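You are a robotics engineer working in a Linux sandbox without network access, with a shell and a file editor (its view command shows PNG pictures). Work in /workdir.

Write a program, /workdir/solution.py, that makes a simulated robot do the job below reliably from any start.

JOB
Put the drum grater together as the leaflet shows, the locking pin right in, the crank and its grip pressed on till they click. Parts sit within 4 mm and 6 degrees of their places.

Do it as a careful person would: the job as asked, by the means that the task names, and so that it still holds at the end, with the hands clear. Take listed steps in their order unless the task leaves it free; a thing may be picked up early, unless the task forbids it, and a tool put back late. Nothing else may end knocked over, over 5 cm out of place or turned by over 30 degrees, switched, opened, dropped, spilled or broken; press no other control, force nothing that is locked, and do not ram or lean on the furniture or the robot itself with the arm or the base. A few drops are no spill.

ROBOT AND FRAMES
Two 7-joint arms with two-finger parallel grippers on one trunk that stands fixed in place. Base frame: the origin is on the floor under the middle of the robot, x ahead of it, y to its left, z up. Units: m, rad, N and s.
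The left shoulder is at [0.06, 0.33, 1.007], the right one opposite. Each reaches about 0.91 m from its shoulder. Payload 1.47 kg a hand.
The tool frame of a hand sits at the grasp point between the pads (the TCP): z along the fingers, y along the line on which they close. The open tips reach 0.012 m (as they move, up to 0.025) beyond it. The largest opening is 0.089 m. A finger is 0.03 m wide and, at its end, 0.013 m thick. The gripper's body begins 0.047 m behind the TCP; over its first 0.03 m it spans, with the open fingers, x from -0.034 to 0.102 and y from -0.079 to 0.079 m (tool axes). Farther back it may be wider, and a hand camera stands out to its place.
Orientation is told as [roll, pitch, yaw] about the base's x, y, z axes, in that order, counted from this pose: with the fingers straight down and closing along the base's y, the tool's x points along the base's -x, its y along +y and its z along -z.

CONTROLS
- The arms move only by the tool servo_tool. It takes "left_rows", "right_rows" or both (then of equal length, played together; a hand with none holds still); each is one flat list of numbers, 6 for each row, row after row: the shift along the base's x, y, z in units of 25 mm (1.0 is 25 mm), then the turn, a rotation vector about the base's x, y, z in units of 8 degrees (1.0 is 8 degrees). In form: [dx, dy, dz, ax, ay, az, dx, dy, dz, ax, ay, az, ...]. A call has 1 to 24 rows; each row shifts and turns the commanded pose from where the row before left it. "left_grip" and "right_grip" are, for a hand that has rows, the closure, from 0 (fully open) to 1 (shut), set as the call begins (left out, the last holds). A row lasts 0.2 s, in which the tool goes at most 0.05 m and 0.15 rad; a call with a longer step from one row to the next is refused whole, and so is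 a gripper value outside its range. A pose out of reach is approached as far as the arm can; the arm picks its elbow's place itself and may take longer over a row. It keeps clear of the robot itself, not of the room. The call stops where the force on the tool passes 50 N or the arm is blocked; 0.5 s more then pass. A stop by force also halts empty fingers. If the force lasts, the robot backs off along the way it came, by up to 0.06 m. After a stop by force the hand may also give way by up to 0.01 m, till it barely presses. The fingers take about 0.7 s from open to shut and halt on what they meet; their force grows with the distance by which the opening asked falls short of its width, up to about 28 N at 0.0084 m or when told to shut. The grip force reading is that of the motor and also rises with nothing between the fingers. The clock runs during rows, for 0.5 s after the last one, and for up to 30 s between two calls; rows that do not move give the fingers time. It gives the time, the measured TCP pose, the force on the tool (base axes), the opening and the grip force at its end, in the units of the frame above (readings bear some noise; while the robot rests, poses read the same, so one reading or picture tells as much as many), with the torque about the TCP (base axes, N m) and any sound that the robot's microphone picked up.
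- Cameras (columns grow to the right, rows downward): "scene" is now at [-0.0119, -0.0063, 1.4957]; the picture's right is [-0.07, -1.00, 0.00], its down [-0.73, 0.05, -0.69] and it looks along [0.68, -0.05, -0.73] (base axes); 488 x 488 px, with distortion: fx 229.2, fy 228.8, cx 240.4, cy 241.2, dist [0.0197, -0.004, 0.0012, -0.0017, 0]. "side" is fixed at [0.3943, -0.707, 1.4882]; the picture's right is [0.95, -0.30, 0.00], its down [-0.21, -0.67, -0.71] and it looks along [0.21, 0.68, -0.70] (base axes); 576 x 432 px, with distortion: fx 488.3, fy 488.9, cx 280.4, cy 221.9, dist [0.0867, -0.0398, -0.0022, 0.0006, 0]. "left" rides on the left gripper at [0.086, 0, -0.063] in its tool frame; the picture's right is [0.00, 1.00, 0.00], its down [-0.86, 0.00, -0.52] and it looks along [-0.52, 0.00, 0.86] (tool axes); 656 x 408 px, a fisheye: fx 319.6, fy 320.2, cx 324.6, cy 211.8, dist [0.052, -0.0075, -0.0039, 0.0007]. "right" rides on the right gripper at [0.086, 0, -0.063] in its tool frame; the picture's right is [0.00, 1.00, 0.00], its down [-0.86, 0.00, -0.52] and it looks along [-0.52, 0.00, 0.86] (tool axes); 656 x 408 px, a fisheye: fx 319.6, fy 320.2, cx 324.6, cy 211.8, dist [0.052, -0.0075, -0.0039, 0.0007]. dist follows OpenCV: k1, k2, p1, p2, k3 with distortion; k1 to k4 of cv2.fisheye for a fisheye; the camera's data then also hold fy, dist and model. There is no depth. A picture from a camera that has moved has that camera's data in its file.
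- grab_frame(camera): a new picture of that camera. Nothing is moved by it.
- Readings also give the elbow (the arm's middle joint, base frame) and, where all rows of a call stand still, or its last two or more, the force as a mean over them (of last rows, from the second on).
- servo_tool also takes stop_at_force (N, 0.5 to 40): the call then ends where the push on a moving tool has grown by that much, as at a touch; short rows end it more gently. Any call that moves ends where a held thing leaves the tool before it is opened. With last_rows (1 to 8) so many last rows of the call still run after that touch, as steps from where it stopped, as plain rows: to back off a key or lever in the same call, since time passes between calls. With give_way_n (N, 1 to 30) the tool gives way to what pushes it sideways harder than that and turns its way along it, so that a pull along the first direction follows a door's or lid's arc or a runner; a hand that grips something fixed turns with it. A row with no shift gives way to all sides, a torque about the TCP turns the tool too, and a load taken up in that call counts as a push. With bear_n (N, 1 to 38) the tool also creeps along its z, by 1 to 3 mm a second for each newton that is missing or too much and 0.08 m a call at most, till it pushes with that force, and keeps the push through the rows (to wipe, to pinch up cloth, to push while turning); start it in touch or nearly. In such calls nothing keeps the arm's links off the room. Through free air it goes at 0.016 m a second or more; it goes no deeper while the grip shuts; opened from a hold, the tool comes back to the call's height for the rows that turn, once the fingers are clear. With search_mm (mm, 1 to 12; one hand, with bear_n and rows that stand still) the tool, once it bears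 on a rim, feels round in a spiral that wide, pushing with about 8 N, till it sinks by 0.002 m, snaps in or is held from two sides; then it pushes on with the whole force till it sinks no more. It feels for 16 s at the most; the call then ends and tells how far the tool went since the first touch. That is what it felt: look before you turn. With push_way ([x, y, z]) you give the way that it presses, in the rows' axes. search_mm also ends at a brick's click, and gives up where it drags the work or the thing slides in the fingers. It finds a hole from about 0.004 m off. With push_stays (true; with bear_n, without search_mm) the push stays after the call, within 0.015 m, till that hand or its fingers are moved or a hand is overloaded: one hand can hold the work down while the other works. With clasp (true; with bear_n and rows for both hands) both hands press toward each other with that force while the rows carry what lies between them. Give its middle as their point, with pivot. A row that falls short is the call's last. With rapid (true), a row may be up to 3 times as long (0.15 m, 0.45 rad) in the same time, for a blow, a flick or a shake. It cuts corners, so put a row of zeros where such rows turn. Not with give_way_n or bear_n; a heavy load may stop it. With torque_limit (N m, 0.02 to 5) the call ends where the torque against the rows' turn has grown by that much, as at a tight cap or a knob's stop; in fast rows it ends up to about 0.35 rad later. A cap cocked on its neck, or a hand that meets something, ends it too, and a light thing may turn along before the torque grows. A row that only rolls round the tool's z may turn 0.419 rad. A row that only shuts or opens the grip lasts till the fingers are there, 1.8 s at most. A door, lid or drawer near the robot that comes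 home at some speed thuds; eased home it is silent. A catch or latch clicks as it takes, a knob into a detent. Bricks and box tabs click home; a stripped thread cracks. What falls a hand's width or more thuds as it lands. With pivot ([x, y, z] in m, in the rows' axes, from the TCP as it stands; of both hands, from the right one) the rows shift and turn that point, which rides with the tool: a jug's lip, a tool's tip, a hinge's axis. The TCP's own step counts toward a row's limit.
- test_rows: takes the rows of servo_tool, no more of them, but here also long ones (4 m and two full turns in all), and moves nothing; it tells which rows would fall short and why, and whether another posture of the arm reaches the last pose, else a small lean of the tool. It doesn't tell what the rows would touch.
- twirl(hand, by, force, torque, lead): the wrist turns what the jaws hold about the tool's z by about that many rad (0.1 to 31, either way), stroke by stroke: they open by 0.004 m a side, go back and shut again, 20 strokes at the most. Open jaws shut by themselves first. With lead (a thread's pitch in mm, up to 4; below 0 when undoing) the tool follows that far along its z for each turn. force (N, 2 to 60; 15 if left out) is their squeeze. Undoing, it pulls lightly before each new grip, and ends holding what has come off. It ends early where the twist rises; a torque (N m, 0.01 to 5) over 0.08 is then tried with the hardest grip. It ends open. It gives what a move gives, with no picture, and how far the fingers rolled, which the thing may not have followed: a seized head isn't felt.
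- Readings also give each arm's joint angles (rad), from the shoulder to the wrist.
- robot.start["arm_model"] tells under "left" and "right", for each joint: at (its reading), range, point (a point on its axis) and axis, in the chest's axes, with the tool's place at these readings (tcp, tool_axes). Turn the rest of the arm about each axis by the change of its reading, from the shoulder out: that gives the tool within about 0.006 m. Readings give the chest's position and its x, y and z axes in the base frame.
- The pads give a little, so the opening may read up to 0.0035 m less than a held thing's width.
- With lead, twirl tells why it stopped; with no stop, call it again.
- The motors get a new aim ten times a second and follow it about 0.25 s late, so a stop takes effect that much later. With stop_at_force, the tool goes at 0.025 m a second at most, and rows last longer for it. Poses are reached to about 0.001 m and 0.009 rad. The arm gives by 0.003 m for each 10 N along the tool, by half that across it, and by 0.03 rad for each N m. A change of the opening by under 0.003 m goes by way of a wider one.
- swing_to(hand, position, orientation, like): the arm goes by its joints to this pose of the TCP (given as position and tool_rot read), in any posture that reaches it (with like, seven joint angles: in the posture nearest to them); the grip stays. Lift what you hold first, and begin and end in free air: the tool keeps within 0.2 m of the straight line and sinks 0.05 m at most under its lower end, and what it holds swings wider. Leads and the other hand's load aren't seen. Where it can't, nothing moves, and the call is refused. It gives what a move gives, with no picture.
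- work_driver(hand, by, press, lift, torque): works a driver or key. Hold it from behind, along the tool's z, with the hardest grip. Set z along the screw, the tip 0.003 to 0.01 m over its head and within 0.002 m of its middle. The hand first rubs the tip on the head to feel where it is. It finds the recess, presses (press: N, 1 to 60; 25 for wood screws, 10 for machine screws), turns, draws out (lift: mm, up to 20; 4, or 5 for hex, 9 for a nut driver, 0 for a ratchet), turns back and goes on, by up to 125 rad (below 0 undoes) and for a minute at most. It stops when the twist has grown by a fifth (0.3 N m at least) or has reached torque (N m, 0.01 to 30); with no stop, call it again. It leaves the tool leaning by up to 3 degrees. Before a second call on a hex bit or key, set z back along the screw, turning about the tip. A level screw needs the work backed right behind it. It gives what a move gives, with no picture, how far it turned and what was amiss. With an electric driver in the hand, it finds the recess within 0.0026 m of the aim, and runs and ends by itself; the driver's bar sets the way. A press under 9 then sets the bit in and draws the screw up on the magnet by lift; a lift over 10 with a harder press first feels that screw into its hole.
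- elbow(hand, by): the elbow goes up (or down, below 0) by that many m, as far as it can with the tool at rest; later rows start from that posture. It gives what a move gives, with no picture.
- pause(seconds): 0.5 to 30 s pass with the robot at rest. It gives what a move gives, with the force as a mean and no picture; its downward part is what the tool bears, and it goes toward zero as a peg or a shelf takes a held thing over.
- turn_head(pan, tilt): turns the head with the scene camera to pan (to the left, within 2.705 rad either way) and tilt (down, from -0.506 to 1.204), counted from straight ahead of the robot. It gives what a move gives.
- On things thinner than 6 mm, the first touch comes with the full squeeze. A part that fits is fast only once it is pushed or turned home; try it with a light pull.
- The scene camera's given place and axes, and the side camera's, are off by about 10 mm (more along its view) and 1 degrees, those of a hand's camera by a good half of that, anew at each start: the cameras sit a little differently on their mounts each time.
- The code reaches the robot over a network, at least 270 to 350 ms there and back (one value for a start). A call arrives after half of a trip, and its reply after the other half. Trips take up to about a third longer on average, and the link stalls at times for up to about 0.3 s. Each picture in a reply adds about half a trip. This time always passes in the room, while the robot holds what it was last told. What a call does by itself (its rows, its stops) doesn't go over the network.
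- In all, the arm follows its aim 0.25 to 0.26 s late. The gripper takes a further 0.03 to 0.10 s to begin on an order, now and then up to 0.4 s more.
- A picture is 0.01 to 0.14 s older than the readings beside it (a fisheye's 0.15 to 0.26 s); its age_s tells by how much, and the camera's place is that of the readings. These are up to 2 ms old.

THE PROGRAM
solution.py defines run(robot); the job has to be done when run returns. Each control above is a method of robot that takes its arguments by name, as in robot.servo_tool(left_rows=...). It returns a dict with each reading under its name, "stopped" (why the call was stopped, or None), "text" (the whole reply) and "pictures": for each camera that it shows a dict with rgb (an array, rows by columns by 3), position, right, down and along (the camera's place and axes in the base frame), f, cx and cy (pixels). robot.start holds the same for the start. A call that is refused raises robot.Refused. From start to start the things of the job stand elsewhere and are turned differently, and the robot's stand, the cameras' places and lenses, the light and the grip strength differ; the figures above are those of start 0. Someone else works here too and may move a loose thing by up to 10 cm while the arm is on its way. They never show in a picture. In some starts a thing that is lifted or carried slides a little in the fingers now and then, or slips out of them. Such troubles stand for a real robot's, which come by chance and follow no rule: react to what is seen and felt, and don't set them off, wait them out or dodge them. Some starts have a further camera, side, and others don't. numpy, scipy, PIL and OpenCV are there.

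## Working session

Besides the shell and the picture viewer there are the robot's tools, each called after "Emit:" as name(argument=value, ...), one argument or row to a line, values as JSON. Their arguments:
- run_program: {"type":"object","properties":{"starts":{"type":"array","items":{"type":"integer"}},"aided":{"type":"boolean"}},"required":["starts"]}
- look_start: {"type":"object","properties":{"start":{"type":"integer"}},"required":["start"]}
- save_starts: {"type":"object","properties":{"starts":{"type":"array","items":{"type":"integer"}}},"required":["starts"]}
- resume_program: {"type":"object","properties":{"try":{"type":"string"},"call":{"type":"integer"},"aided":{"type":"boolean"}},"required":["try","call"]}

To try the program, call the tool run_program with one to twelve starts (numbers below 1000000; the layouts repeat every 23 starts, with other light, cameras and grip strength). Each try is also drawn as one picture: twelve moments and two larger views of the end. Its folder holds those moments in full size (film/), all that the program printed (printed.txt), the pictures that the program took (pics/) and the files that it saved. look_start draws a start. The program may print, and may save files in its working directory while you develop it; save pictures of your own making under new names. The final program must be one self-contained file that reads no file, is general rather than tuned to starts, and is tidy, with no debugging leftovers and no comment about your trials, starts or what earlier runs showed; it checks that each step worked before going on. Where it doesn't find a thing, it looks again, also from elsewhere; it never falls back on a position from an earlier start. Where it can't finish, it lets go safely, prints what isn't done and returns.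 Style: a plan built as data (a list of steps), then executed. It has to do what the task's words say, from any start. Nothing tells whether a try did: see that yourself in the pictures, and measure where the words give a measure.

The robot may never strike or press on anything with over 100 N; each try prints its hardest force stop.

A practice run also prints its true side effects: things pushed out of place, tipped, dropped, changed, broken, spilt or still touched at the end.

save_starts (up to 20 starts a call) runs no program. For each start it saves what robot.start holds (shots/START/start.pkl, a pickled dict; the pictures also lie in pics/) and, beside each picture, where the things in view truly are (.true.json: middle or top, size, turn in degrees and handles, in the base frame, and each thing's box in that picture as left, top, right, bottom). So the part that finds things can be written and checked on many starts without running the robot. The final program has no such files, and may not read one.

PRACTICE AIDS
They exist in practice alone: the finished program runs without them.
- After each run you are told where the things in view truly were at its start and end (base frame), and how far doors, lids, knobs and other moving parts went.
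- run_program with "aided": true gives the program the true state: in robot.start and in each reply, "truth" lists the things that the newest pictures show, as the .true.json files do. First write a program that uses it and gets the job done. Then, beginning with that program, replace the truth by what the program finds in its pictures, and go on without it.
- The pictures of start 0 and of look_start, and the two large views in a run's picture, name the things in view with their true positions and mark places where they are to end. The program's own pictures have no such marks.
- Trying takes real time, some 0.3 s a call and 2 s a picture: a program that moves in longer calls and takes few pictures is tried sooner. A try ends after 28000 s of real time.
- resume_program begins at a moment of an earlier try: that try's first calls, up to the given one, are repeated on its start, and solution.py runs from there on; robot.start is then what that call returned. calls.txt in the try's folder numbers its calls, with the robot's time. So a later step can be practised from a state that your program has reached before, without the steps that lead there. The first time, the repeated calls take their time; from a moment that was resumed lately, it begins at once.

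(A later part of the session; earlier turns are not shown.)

```bash
cd /workdir; ls; wc -l src/*.py; cat src/a_geometry.py src/b_shapes.py
```

```text
dev
dims.pkl
dims_1.pkl
dims_2.2.pkl
pics
runs
shots
solution.py
src
start0
tab.py
  135 src/a_geometry.py
  131 src/b_shapes.py
   95 src/c_hand.py
  250 src/d_vision.py
  133 src/e_parts.py
  212 src/f_scene.py
   93 src/g_rig.py
  260 src/h_planner.py
  394 src/i_job.py
 1703 total
"""Puts the drum grater together.

The hand cameras find the parts by matching edge models of them, and are
calibrated on the way. The foot is slid to a spot that both arms reach, and the
parts are then fitted in the leaflet's order, as PLAN lists them.
Poses are 4 x 4 matrices in the base frame; part drawings are in millimetres.
"""
import itertools
from collections import Counter
from dataclasses import dataclass, field, replace
from functools import cache, cached_property

import cv2
import numpy as np
from scipy.spatial import cKDTree
from scipy.spatial.transform import Rotation

MM = 1e-3
TABLE = 0.74
TRAY_FLOOR = 4 * MM
HANDS = ("left", "right")
SIDE = {"left": 1, "right": -1}
UP = np.array([0.0, 0.0, 1.0])


class Setback(Exception):
    """A step did not work out; it may be tried again."""


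# ---------------------------------------------------------------- geometry

def frame(position=(0, 0, 0), axes=np.eye(3)):
    pose = np.eye(4)
    pose[:3, :3], pose[:3, 3] = axes, position
    return pose


def at(x, y, z):
    """A shift given in millimetres."""
    return frame(np.array([x, y, z]) * MM)


def turn(vector):
    return frame(axes=cv2.Rodrigues(np.asarray(vector, float))[0])


def rx(degrees):
    return turn([np.radians(degrees), 0, 0])


def ry(degrees):
    return turn([0, np.radians(degrees), 0])


def rz(degrees):
    return turn([0, 0, np.radians(degrees)])


def inv(pose):
    return np.linalg.inv(pose)


def apply(pose, points):
    return points @ pose[:3, :3].T + pose[:3, 3]


def shifted(pose, by):
    return frame(by) @ pose


def about(point, motion):
    """The motion, done about a point instead of the origin."""
    return frame(point) @ motion @ frame(-np.asarray(point))


def rotvec(pose):
    return Rotation.from_matrix(pose[..., :3, :3]).as_rotvec()


def unit(vectors):
    return vectors / (np.linalg.norm(vectors, axis=-1, keepdims=True) + 1e-12)


def dot(a, b):
    return np.sum(a * b, -1)


def length(vector):
    return float(np.linalg.norm(vector))


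def wrap(degrees):
    return (degrees + 180) % 360 - 180


def heading(pose):
    return np.degrees(np.arctan2(pose[1, 0], pose[0, 0]))


def angle(a, b):
    """Degrees between two unit vectors."""
    return np.degrees(np.arccos(np.clip(a @ b, -1, 1)))


def apart(a, b):
    """How far two poses differ: metres, degrees."""
    return length((a - b)[:3, 3]), np.degrees(length(rotvec(inv(a) @ b)))


def swing(a, b):
    """The shortest rotation vector that takes unit vector a to b."""
    axis = np.cross(a, b)
    if length(axis) < 1e-9:
        axis = np.cross(a, [0.6, 0.8, 0] if abs(a[2]) > 0.9 else UP)
    return unit(axis) * np.radians(angle(a, b))


def tool(position, azimuth, tilt=0):
    """A hand with its camera towards the azimuth, fingers tilted that way."""
    return frame(position) @ rz(azimuth) @ ry(-tilt) @ rx(180)


def line(start, end, step=0.04, spin=0.14, long_way=False):
    """Poses from start to end; the twist may go the long way round."""
    lean = swing(start[:3, 2], end[:3, 2])
    rest = (turn(lean) @ start)[:3, :3].T @ end[:3, :3]
    twist = np.arctan2(rest[1, 0], rest[0, 0])
    if long_way:
        twist -= np.copysign(2 * np.pi, twist)
    way = end[:3, 3] - start[:3, 3]
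    count = max(1, int(np.ceil(max(length(way) / step, np.hypot(length(lean), twist) / spin))))
    return [frame(start[:3, 3] + way * s, (turn(lean * s) @ start @ turn(UP * twist * s))[:3, :3])
            for s in np.arange(1, count + 1) / count]


# ------------------------------------------------------------------ shapes

def loft(rings, place=np.eye(4), arc=5):
    """Rings stacked along z: (z, radius) or (z, half x, half y, corner radius)."""
    stack = []
    for z, *size in rings:
        a, b, r = size * 3 if len(size) == 1 else size
        steps = np.arange(8) / 8 if len(size) == 1 else np.linspace(0, 1, arc + 1)
        ring = []
        for quarter, (sx, sy) in enumerate(((1, 1), (-1, 1), (-1, -1), (1, -1))):
            t = (quarter + steps) * np.pi / 2
            ring.append(np.c_[sx * (a - r) + r * np.cos(t), sy * (b - r) + r * np.sin(t), z + 0 * t])
        stack.append(np.vstack(ring))
    return apply(place, np.array(stack) * MM)


def square(rings, place=np.eye(4)):
    return loft([(z, half, half, 0) for z, half in rings], place, arc=0)


def lathe(rings, z=0):
    """A round body along x."""
    return loft(rings, at(0, 0, z) @ ry(90))


def hidden(eye, points, triangles):
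    """Which points lie behind one of the triangles, seen from the eye."""
    corners, rays = (triangles - eye).astype(np.float32), (points - eye).astype(np.float32)
    normals = np.cross(corners[:, 1] - corners[:, 0], corners[:, 2] - corners[:, 0])
    depth = np.sum(normals * corners[:, 0], 1)
    corners, normals, depth = corners[depth < 0], normals[depth < 0], depth[depth < 0]
    behind = (rays - MM * unit(rays)).astype(np.float32) @ normals.T < depth
    for a, b in ((0, 1), (1, 2), (2, 0)):
        behind &= rays @ np.cross(corners[:, a], corners[:, b]).T <= 0
    return behind.any(1)


class Shape:
    """A part's surface: edge samples for the cameras, a cloud for clearance."""

    def __init__(self, *lofts, step=2.5 * MM, clear=False):
        edges, triangles = [], []
        for here in lofts:
            beside = np.roll(here, -1, 1)
            normal = unit(np.cross(beside[1:] - here[:-1], here[1:] - beside[:-1]))
            edges.append(np.stack([here[1:-1], beside[1:-1], normal[:-1], normal[1:]], 2))
            edges.append(np.stack([here[:-1], here[1:], np.roll(normal, 1, 1), normal], 2))
            triangles.append(np.stack([here[:-1], beside[:-1], beside[1:]], 2))
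            triangles.append(np.stack([here[:-1], beside[1:], here[1:]], 2))
        edges = np.vstack([e.reshape(-1, 4, 3) for e in edges])
        size = np.linalg.norm(edges[:, 1] - edges[:, 0], axis=1)
        count = np.where(size > 0.2 * MM, np.ceil(size / step), 0).astype(int)
        i = np.repeat(np.arange(len(edges)), count)
        along = (np.arange(len(i)) - (np.cumsum(count) - count)[i] + 0.5) / count[i]
        self.points = edges[i, 0] + (edges[i, 1] - edges[i, 0]) * along[:, None]
        self.tangents = unit(edges[i, 1] - edges[i, 0])
        self.faces = edges[i, 2:]
        self.weights = size[i] / count[i] / step
        self.sharp = np.sum(self.faces[:, 0] * self.faces[:, 1], 1) < 0.87
        self.lofts, self.clear = lofts, clear

        triangles = np.vstack([t.reshape(-1, 3, 3) for t in triangles])
        area = np.linalg.norm(np.cross(*(triangles[:, 1:] - triangles[:, :1]).swapaxes(0, 1)), axis=1)
        self.triangles = triangles[area > 0.3 * MM ** 2]
        dice = np.random.default_rng(0)
        spots = np.einsum("nk,nkd->nd", dice.dirichlet([1, 1, 1], 6000),
                          triangles[dice.choice(len(area), 6000, p=area / area.sum())])
        spots = np.vstack([self.points[self.sharp], spots])
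        self.cloud = spots[np.unique(np.round(spots / (2 * step)), axis=0, return_index=True)[1]]
        self.box = np.array([self.points.min(0), self.points.max(0)])
        self.middle = self.box.mean(0)
        self.radius = np.linalg.norm(self.points - self.middle, axis=1).max()

    def outline(self, eye):
        """Indices of the edge samples that show from the eye (in the part's frame)."""
        facing = np.einsum("nkd,nd->nk", self.faces, eye - self.points) > 0
        i = np.flatnonzero((facing[:, 0] != facing[:, 1]) | (self.sharp & (facing[:, 0] | self.clear)))
        if self.clear:
            return i
        return i[~hidden(eye, self.points[i] + 0.3 * MM * unit(self.faces[i].sum(1)), self.triangles)]


def cross_holes(half, z, radius):
    return [loft([(half + 0.05, radius + 0.1), (half + 0.05, radius), (half - 3, radius)],
                 at(0, 0, z) @ rx(side)) for side in (-90, 90)]


SHAPES = {
    "tray": Shape(
        loft([(0, 128.5, 168.5, 17.5), (12, 130, 170, 19), (12, 126.7, 166.7, 15.7), (4, 125.5, 165.5, 14.5),
              (4, 0, 0, 0)]),
        step=5 * MM),
    "leaflet": Shape(
        loft([(0, 0, 0, 0), (0, 1, 210, 0), (325, 1, 210, 0), (325, 0, 0, 0)], ry(35), arc=0),
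        step=7 * MM),
    "foot": Shape(
        loft([(0, 100, 65.5, 24), (12, 100, 65.5, 24), (16, 97, 62.5, 21), (16, 0, 0, 0)]),
        square([(16.1, 26.4), (16.1, 26.3), (44, 23), (44, 18), (40.6, 15.6), (16, 15.6)], at(24, 0, 0)),
        loft([(16, 31, 57, 17.5), (22, 31, 57, 17.5), (22, 27.6, 53.5, 14), (16, 27.6, 53.5, 14)], at(-58, 0, 0)),
        step=3.5 * MM),
    "tub": Shape(
        loft([(0, 0, 0, 0), (0, 26.4, 52.6, 13), (50, 28.3, 54.5, 14), (50, 26.2, 52.4, 12), (2, 24.4, 50.6, 11)]),
        clear=True),
    "column": Shape(
        square([(0, 0), (0, 15), (94, 15), (96, 13.3), (96, 0)]),
        *cross_holes(15, 79.5, 4.6)),
    "housing": Shape(
        square([(0, 0), (0, 20.5), (46, 20.5)]),
        lathe([(38, 24.4), (-41, 24.4), (-44, 26.9), (-44, 29.7), (41.2, 29.7), (44, 26.9), (44, 6.7), (38, 6.7)], 66.5),
        square([(82, 21.8), (120, 21.8), (120, 19.1), (82, 19.1)]),
        *cross_holes(20.5, 15.7, 4.2)),
    "pin": Shape(
        lathe([(-41, 0), (-41, 6), (-39.5, 7.6), (-5.5, 7.6), (-5.5, 4), (36.5, 4), (41, 1), (41, 0)])),
    "drum": Shape(
        lathe([(34, 22), (-67.5, 22), (-67.5, 23.4), (34.5, 23.4), (37.7, 21.5), (37.7, 5.5), (65, 5.5),
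               (67.5, 3.2), (67.5, 0)])),
    "crank": Shape(
        lathe([(-18, 6), (-22.8, 7.5), (-22.8, 11.7), (1, 11.7), (1, 0)], 31),
        lathe([(-10.5, 0), (-10.5, 11.7), (1, 11.7), (1, 3.7), (22, 3.7), (23, 2.7), (23, 0)], -31),
        loft([(-31, 5.4, 7, 0), (31, 5.4, 7, 0)], at(-4.8, 0, 0), arc=0)),
    "grip": Shape(
        lathe([(-15, 4.2), (-19, 5.7), (-19, 11.7), (16.5, 11.7), (19, 9.5), (19, 0)])),
    "hopper": Shape(
        loft([(0, 23, 23, 1), (0, 26.7, 26.5, 2), (14, 26.7, 26.5, 2), (34, 46.2, 29.2, 3), (34, 43, 26, 2),
              (14.3, 18.7, 18.7, 2), (12, 18.7, 18.7, 2)], arc=2)),
    "pusher": Shape(
        loft([(0, 0, 0, 0), (0, 17.2, 17.2, 3.5), (56, 17.2, 17.2, 3.5), (56, 0, 0, 0)], arc=2),
        loft([(56, 11.5), (77.5, 11.5), (82, 9), (82, 0)])),
}
```

```bash
cd /workdir; cat src/c_hand.py src/d_vision.py
```

```text
# ------------------------------------------------------------ hand and arm

OPEN = 0.089
CAMERA = at(86, 0, -63)
SHOULDER = {hand: np.array([0.06, 0.33 * SIDE[hand], 1.007]) for hand in HANDS}
ARM_SPAN = 0.641
PALM = np.array([[(-34, -79, -80), (34, 79, -47)], [(34, -35, -95), (102, 35, -47)],
                 [(-45, -62, -290), (45, 62, -80)]]) * MM
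FOREARM = np.array([[(-55, -55, -55), (250, 55, 55)]]) * MM


def tip_depth(opening):
    """How far the fingertips reach beyond the grasp point."""
    return np.sqrt(0.055 ** 2 - (opening / 2 - 0.009) ** 2) - 0.0314


def finger_boxes(opening):
    """Both fingers as (low corner, high corner) boxes in the tool frame."""
    tip, pad = tip_depth(opening) / MM, opening / 2 / MM
    boxes = np.array([[(-15, pad, tip - 40), (15, pad + 13, tip)],
                      [(-17, pad, tip - 52), (17, pad + 24, tip - 32)],
                      [(-17, pad, tip - 75), (17, pad + 35, tip - 44)]]) * MM
    return np.concatenate([boxes, np.sort(boxes * [1, -1, 1], axis=1)])


def corners(box):
    return np.array(list(itertools.product(*box.T)))


def wrist(hand, poses):
    """Where the wrist joint lies, and about how the last joint stands (degrees)."""
    camera, fingers = poses[..., :3, 0], poses[..., :3, 2]
    flange = poses[..., :3, 3] - 0.247 * fingers
    outward = flange - SHOULDER[hand]
    outward = unit(outward - dot(outward, fingers)[..., None] * fingers)
    twist = np.degrees(np.arctan2(dot(np.cross(camera, outward), fingers), dot(camera, outward)))
    return flange - 0.076 * outward, twist * SIDE[hand]


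def strain(hand, poses):
    """How awkward tool poses are for an arm; infinite where it can't take them."""
    joint, twist = wrist(hand, poses)
    span = np.linalg.norm(joint - SHOULDER[hand], axis=-1)
    tilt = np.degrees(np.arccos(np.clip(-poses[..., 2, 2], -1, 1)))
    cost = ((np.maximum(span - 0.58, 0) / 0.05) ** 2 + (np.maximum(np.abs(twist) - 150, 0) / 25) ** 2
            + (tilt / 35) ** 2 + span)
    possible = ((span < ARM_SPAN) & (span > 0.25) & (tilt < 62) & (joint[..., 0] > 0.22)
                & ((np.abs(twist) < 168) | (span < 0.6)))
    return np.where(possible, cost, np.inf)


def pulled_in(hand, poses):
    """The poses, drawn towards the shoulder where they are out of reach."""
    poses = np.array(poses)
    for _ in range(4):
        arm = wrist(hand, poses)[0] - SHOULDER[hand]
        excess = np.maximum(np.linalg.norm(arm, axis=-1, keepdims=True) - ARM_SPAN, 0)
        poses[..., :2, 3] -= unit(arm[..., :2]) * excess * 1.1
    return poses


def arm_sweep(hand, poses, opening):
    """The room that hand and forearm take at these poses, as (frames, boxes) pairs."""
    poses = np.array(poses)
    joint = wrist(hand, poses)[0]
    back = unit(SHOULDER[hand] - joint)
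    side = unit(np.cross(UP, back))
    forearm = poses.copy()
    forearm[:, :3] = np.stack([back, side, np.cross(back, side), joint], 2)
    return [(poses, np.concatenate([finger_boxes(opening), PALM])), (forearm, FOREARM)]


def part_sweep(shape, poses):
    return [(np.array(poses), shape.box[None])]


def gap(sweep, cloud, most=0.03):
    """The least distance between a sweep and a cloud, up to most; below 0 if they overlap."""
    for frames, boxes in sweep:
        local = (cloud - frames[:, None, :3, 3]) @ frames[:, :3, :3]
        local = local[np.all((local > boxes[:, 0].min(0) - most) & (local < boxes[:, 1].max(0) + most), 2)]
        for low, high in boxes if len(local) else ():
            outside = np.maximum(low - local, local - high)
            distance = np.linalg.norm(np.maximum(outside, 0), axis=1) + np.minimum(outside.max(1), 0)
            most = min(most, distance.min())
    return most


def lowest(sweep):
    """The height of a sweep's lowest corner."""
    return min((frames[:, None, 2, 3] + np.minimum(frames[:, None, 2, :3] * boxes[:, 0],
                                                   frames[:, None, 2, :3] * boxes[:, 1]).sum(2)).min()
               for frames, boxes in sweep)


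# ------------------------------------------------------------------ vision

COLOURS = {"grey": (0.04, -0.08), "wood": (0.28, -0.42), "red": (1.0, -0.12), "teal": (-0.67, -0.09),
           "orange": (0.65, -0.83), "yellow": (0.24, -1.25)}


class View:
    """One picture of a hand camera. mounts holds each camera's correction."""

    def __init__(self, picture, hand, tool_pose, opening, mounts):
        self.hand, self.mounts, self.tool = hand, mounts, tool_pose
        self.focal = np.array([picture["f"], picture["fy"]])
        self.centre = np.array([picture["cx"], picture["cy"]])
        self.dist = np.array(picture["dist"][:4])
        axes = np.array([picture["right"], picture["down"], picture["along"]]).T
        self.told = frame(picture["position"], Rotation.from_matrix(axes).as_matrix())
        self.opening = opening
        rgb = np.asarray(picture["rgb"], np.float32)
        self.rgb = cv2.GaussianBlur(rgb, (0, 0), 0.7)
        self.tone = cv2.GaussianBlur(np.sqrt(rgb + 20) * 22, (0, 0), 0.7)
        chroma = np.log(self.rgb[..., ::2] + 8) - np.log(self.rgb[..., 1:2] + 8)
        nearest = np.argmin([np.sum((chroma - c) ** 2, 2) for c in COLOURS.values()], 0)
        self.painted = {name: (nearest == k).astype(np.uint8) for k, name in enumerate(COLOURS)}
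        self.remask()

    @property
    def camera(self):
        return self.told @ self.mounts[self.hand]

    @property
    def eye(self):
        return self.camera[:3, 3]

    def pixel(self, points):
        ray = apply(inv(self.camera), points)
        off = np.hypot(ray[..., 0], ray[..., 1]) + 1e-12
        theta = np.minimum(np.arctan2(off, ray[..., 2]), 1.5)
        bent = theta * np.polyval(np.r_[self.dist[::-1], 1], theta ** 2)
        return ray[..., :2] * (bent / off)[..., None] * self.focal + self.centre

    def remask(self):
        """Marks the pixels that show the room, not the fingers or the lens's rim."""
        rows, columns = np.indices(self.rgb.shape[:2])
        free = np.hypot(columns - self.centre[0], rows - self.centre[1]) < 350
        free[:3] = free[-3:] = free[:, :3] = free[:, -3:] = False
        self.free = free.astype(np.uint8)
        for box in finger_boxes(self.opening):
            hull = cv2.convexHull(self.pixel(apply(self.tool, corners(box))).astype(np.int32))
            cv2.fillConvexPoly(self.free, hull, 0)
            cv2.polylines(self.free, [hull], True, 0, 9)

    def shows(self, pixels):
        return sample(self.free, pixels, cv2.INTER_NEAREST) > 0

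    def steps(self, pixels, normals, reach):
        """Offsets and heights of the strongest steps in tone along each normal."""
        offsets = np.arange(-reach - 1, reach + 1.01, 0.5)
        scan = pixels[:, None] + offsets[:, None] * normals[:, None]
        beside = normals[:, None, ::-1] * [1.5, -1.5]
        tone = sum(sample(self.tone, scan + side * beside, cv2.INTER_CUBIC) for side in (-1, 0, 1)) / 3
        slope = tone[:, 2:] - tone[:, :-2]
        grey = slope.mean(2)
        slope = np.sqrt(grey ** 2 + 2 * np.sum((slope - grey[..., None]) ** 2, 2))
        before, here, after = slope[:, :-2], slope[:, 1:-1], slope[:, 2:]
        height = np.where((here > before) & (here >= after), here, 0)
        place = offsets[2:-2] + 0.25 * (before - after) / np.minimum(before - 2 * here + after, -1e-6)
        best = np.argsort(-height, 1)[:, :6]
        height = np.take_along_axis(height, best, 1)
        return np.where(height > 0, np.take_along_axis(place, best, 1), 0), height


def sample(image, pixels, how=cv2.INTER_LINEAR):
    grid = pixels.astype(np.float32)
    if grid.ndim == 2:
        return cv2.remap(image, grid[None], None, how)[0] if len(grid) else np.zeros((0,) + image.shape[2:])
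    return cv2.remap(image, grid, None, how)


class Atlas:
    """What several views show of level edges, by place, height and direction."""
    WAYS = 8
    LAYER = TRAY_FLOOR

    def __init__(self, views, low, high, cell):
        self.low, self.cell = np.array(low), cell
        self.size = np.ceil((np.array(high) - low) / cell).astype(int)
        self.views, self.layers, self.sheets = views, {}, []
        for view in views:
            grain = (view.eye[2] - TABLE) / 330
            across = np.arange(-480, 480) * grain
            ground = np.stack(np.broadcast_arrays(view.eye[0] + across[:, None], view.eye[1] + across, TABLE), 2)
            pixels = view.pixel(ground)
            tone = sample(view.tone, pixels)
            dx, dy = cv2.Sobel(tone, -1, 0, 1) / 8, cv2.Sobel(tone, -1, 1, 0) / 8
            xx, yy, xy = (dx * dx).mean(2), (dy * dy).mean(2), (dx * dy).mean(2)
            power = np.hypot(xx - yy, 2 * xy)
            edge = power / (power + 2.5 ** 2)
            way = np.arctan2(2 * xy, xx - yy)
            slant = np.hypot(across[:, None], across) / (330 * grain)
            trust = (cv2.erode(sample(view.free, pixels), np.ones((5, 5))) / (1 + slant ** 4)).astype(np.float32)
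            spread = np.ones((int(2.2 * cell / grain) | 1,) * 2, np.uint8)
            maps = [cv2.dilate(edge * np.maximum(np.cos(way - 2 * np.pi * k / self.WAYS), 0).astype(np.float32) ** 2,
                               spread) for k in range(self.WAYS)]
            clutter = cv2.blur(sum(maps) / self.WAYS, (15, 15))
            maps = [np.maximum(m - clutter, 0) * trust for m in maps] + [trust]
            self.sheets.append((view, grain, [(m * 255).astype(np.uint8) for m in maps]))

    def flatten(self, view, grain, image, z):
        """A view's top-down image, resampled on the atlas's grid at height z."""
        scale = (view.eye[2] - TABLE) / max(view.eye[2] - z, 0.01) / grain
        start = (self.low - view.eye[:2]) * scale + 480
        warp = np.array([[scale * self.cell, 0, start[1]], [0, scale * self.cell, start[0]]])
        return cv2.warpAffine(image, warp, tuple(self.size[::-1]), flags=cv2.INTER_LINEAR | cv2.WARP_INVERSE_MAP)

    def layer(self, level):
        if level not in self.layers:
            total = np.zeros((self.WAYS + 1, *self.size), np.float32)
            for view, grain, maps in self.sheets:
                for k, image in enumerate(maps):
                    total[k] += self.flatten(view, grain, image, TABLE + level * self.LAYER)
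            self.layers[level] = (total[:-1] * 255 / (total[-1] + 100)).astype(np.uint8)
        return self.layers[level]

    def painted(self, colour, z):
        """The share of the views that show this colour, by place at height z."""
        votes = seen = 0
        for view in self.views:
            pixels = view.pixel(np.dstack([self.places(), np.full(self.size, z)]))
            free = sample(view.free, pixels, cv2.INTER_NEAREST)
            votes, seen = votes + free * sample(view.painted[colour], pixels), seen + free
        return votes / np.maximum(seen, 1)

    def places(self):
        return self.low + np.stack(np.indices(self.size), 2) * self.cell

    def match(self, shape, rest, span, raised, allowed, count):
        """The best (score, pose) pairs for a shape that rests as given, turned by up to span."""
        i = shape.outline(apply(inv(rest), UP * 3))
        tangents = shape.tangents[i] @ rest[:3, :3].T
        weights = shape.weights[i] * (np.abs(tangents[:, 2]) < 0.5)
        points = apply(rest, shape.points[i])
        if shape.clear:
            weights *= np.where(points[:, 2] > points[:, 2].max() / 2, 1, 0.2)
        chosen = np.searchsorted(np.cumsum(weights), (np.arange(71) + 0.5) / 71 * weights.sum())
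        points, tangents = points[chosen], tangents[chosen]
        levels = np.round(points[:, 2] / self.LAYER).astype(int)
        pad = int(np.hypot(points[:, 0], points[:, 1]).max() / self.cell) + 2
        stack = {level: np.pad(np.where(raised, self.layer(level + 1), self.layer(level)),
                               ((0, 0), (pad, pad), (pad, pad))) for level in set(levels)}
        best, best_yaw = np.zeros(self.size, np.uint16), np.zeros(self.size)
        for yaw in np.linspace(0, span, int(np.radians(span) * max(pad, 14) / 1.6) + 1, endpoint=False):
            cells = np.round(apply(rz(yaw), points)[:, :2] / self.cell).astype(int) + pad
            ways = np.degrees(np.arctan2(tangents[:, 1], tangents[:, 0])) + yaw + 90
            ways = np.round(ways / 180 * self.WAYS).astype(int) % self.WAYS
            total = np.zeros(self.size, np.uint16)
            for level, way, (x, y) in zip(levels, ways, cells):
                total += stack[level][way, x:x + self.size[0], y:y + self.size[1]]
            best_yaw[total > best] = yaw
            np.maximum(best, total, out=best)
        score, found = best / (255 * len(points)) * allowed, []
        for _ in range(count):
            x, y = np.unravel_index(score.argmax(), score.shape)
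            place = np.r_[self.low + np.array([x, y]) * self.cell, TABLE + TRAY_FLOOR * raised[x, y]]
            found.append((score[x, y], frame(place) @ rz(best_yaw[x, y]) @ rest))
            near = max(5, pad // 2)
            score[max(x - near, 0):x + near, max(y - near, 0):y + near] = 0
        return found


@dataclass
class Guess:
    """A shape's pose being fitted. slack: its freedom (mm, degrees) along axes."""
    shape: Shape
    pose: np.ndarray
    views: list
    slack: tuple = (20, 20, 0.01, 0.01, 0.01, 20)
    axes: np.ndarray = field(default_factory=lambda: np.eye(3))
    covers: np.ndarray = field(default_factory=lambda: np.zeros((0, 3, 3)))
    pivot: np.ndarray = None
    score: float = 0
    seen: float = 0

    @property
    def evidence(self):
        return (self.score - 0.3) * self.seen

    @property
    def centre(self):
        return apply(self.pose, self.shape.middle if self.pivot is None else self.pivot)

    def visible(self, view):
        i = self.shape.outline(apply(inv(self.pose), view.eye))
        i = i[view.shows(view.pixel(apply(self.pose, self.shape.points[i])))]
        return i[~hidden(view.eye, apply(self.pose, self.shape.points[i]), self.covers)]


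def fit(guesses, blurs=(3, 2, 1.3, 0.9), mounts=None):
    """Pulls the shapes' edges onto the pictures' edges, and with mounts the cameras too."""
    units = np.r_[[MM] * 3, [np.radians(1)] * 3]
    count = 6 * len(guesses)
    slack = np.r_[np.ravel([g.slack for g in guesses]), [6, 6, 8, 0.7, 0.7, 0.7] * 2 if mounts else []]
    moved = np.zeros(len(slack))
    if mounts:
        moved[count:] = np.ravel([np.r_[mounts[h][:3, 3], rotvec(mounts[h])] / units for h in HANDS])
    shown = {}
    for turn_number, blur in enumerate(blurs):
        rows = []
        for n, guess in enumerate(guesses):
            for view in guess.views:
                if turn_number % 3 == 0:
                    shown[n, view] = guess.visible(view)
                i = shown[n, view]
                if len(i) < 5:
                    continue
                points = apply(guess.pose, guess.shape.points[i])
                pixels = view.pixel(points)
                flow = (view.pixel(points + 1e-5 * np.eye(3)[:, None]) - pixels) / 1e-5
                along = np.einsum("dnk,nd->nk", flow, guess.shape.tangents[i] @ guess.pose[:3, :3].T)
                normals = unit(along)[:, ::-1] * [1, -1]
                pull = np.einsum("dnk,nk->nd", flow, normals)
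                slopes = np.zeros((len(i), len(slack)))
                slopes[:, 6 * n:6 * n + 6] = np.c_[pull @ guess.axes,
                                                   np.cross(points - guess.centre, pull) @ guess.axes] * units
                if mounts:
                    k, axes = count + 6 * HANDS.index(view.hand), view.camera[:3, :3]
                    slopes[:, k:k + 6] = -np.c_[pull @ axes, np.cross(points - view.eye, pull) @ axes] * units
                weights = guess.shape.weights[i] * np.minimum(np.linalg.norm(along, axis=1) / 1200, 1)
                rows.append((slopes, *view.steps(pixels, normals, np.ceil(2.5 * blur) + 1), weights,
                             np.full(len(i), n)))
        if not rows:
            return
        slopes, offsets, heights, weights, owner = (np.concatenate(column) for column in zip(*rows))
        clearness = heights ** 2 / (heights ** 2 + 4 ** 2)
        change = np.zeros(len(slack))
        for _ in range(8):
            belief = clearness * np.exp(-0.5 * ((offsets - (slopes @ change)[:, None]) / blur) ** 2)
            share = belief / (belief.sum(1, keepdims=True) + 0.15) * weights[:, None] / 10
            change = np.linalg.solve(slopes.T @ (slopes * share.sum(1)[:, None]) + np.diag(slack ** -2.0),
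                                     slopes.T @ (share * offsets).sum(1) - moved / slack ** 2)
        moved += change
        for n, guess in enumerate(guesses):
            step = change[6 * n:6 * n + 6] * units
            guess.pose = shifted(about(guess.centre, turn(guess.axes @ step[3:])) @ guess.pose, guess.axes @ step[:3])
            guess.seen = weights[owner == n].sum()
            guess.score = (weights * belief.max(1))[owner == n].sum() / (guess.seen + 5)
        for k, hand in enumerate(HANDS if mounts else ()):
            step = change[count + 6 * k:count + 6 * k + 6] * units
            mounts[hand] = mounts[hand] @ frame(step[:3]) @ turn(step[3:])
```

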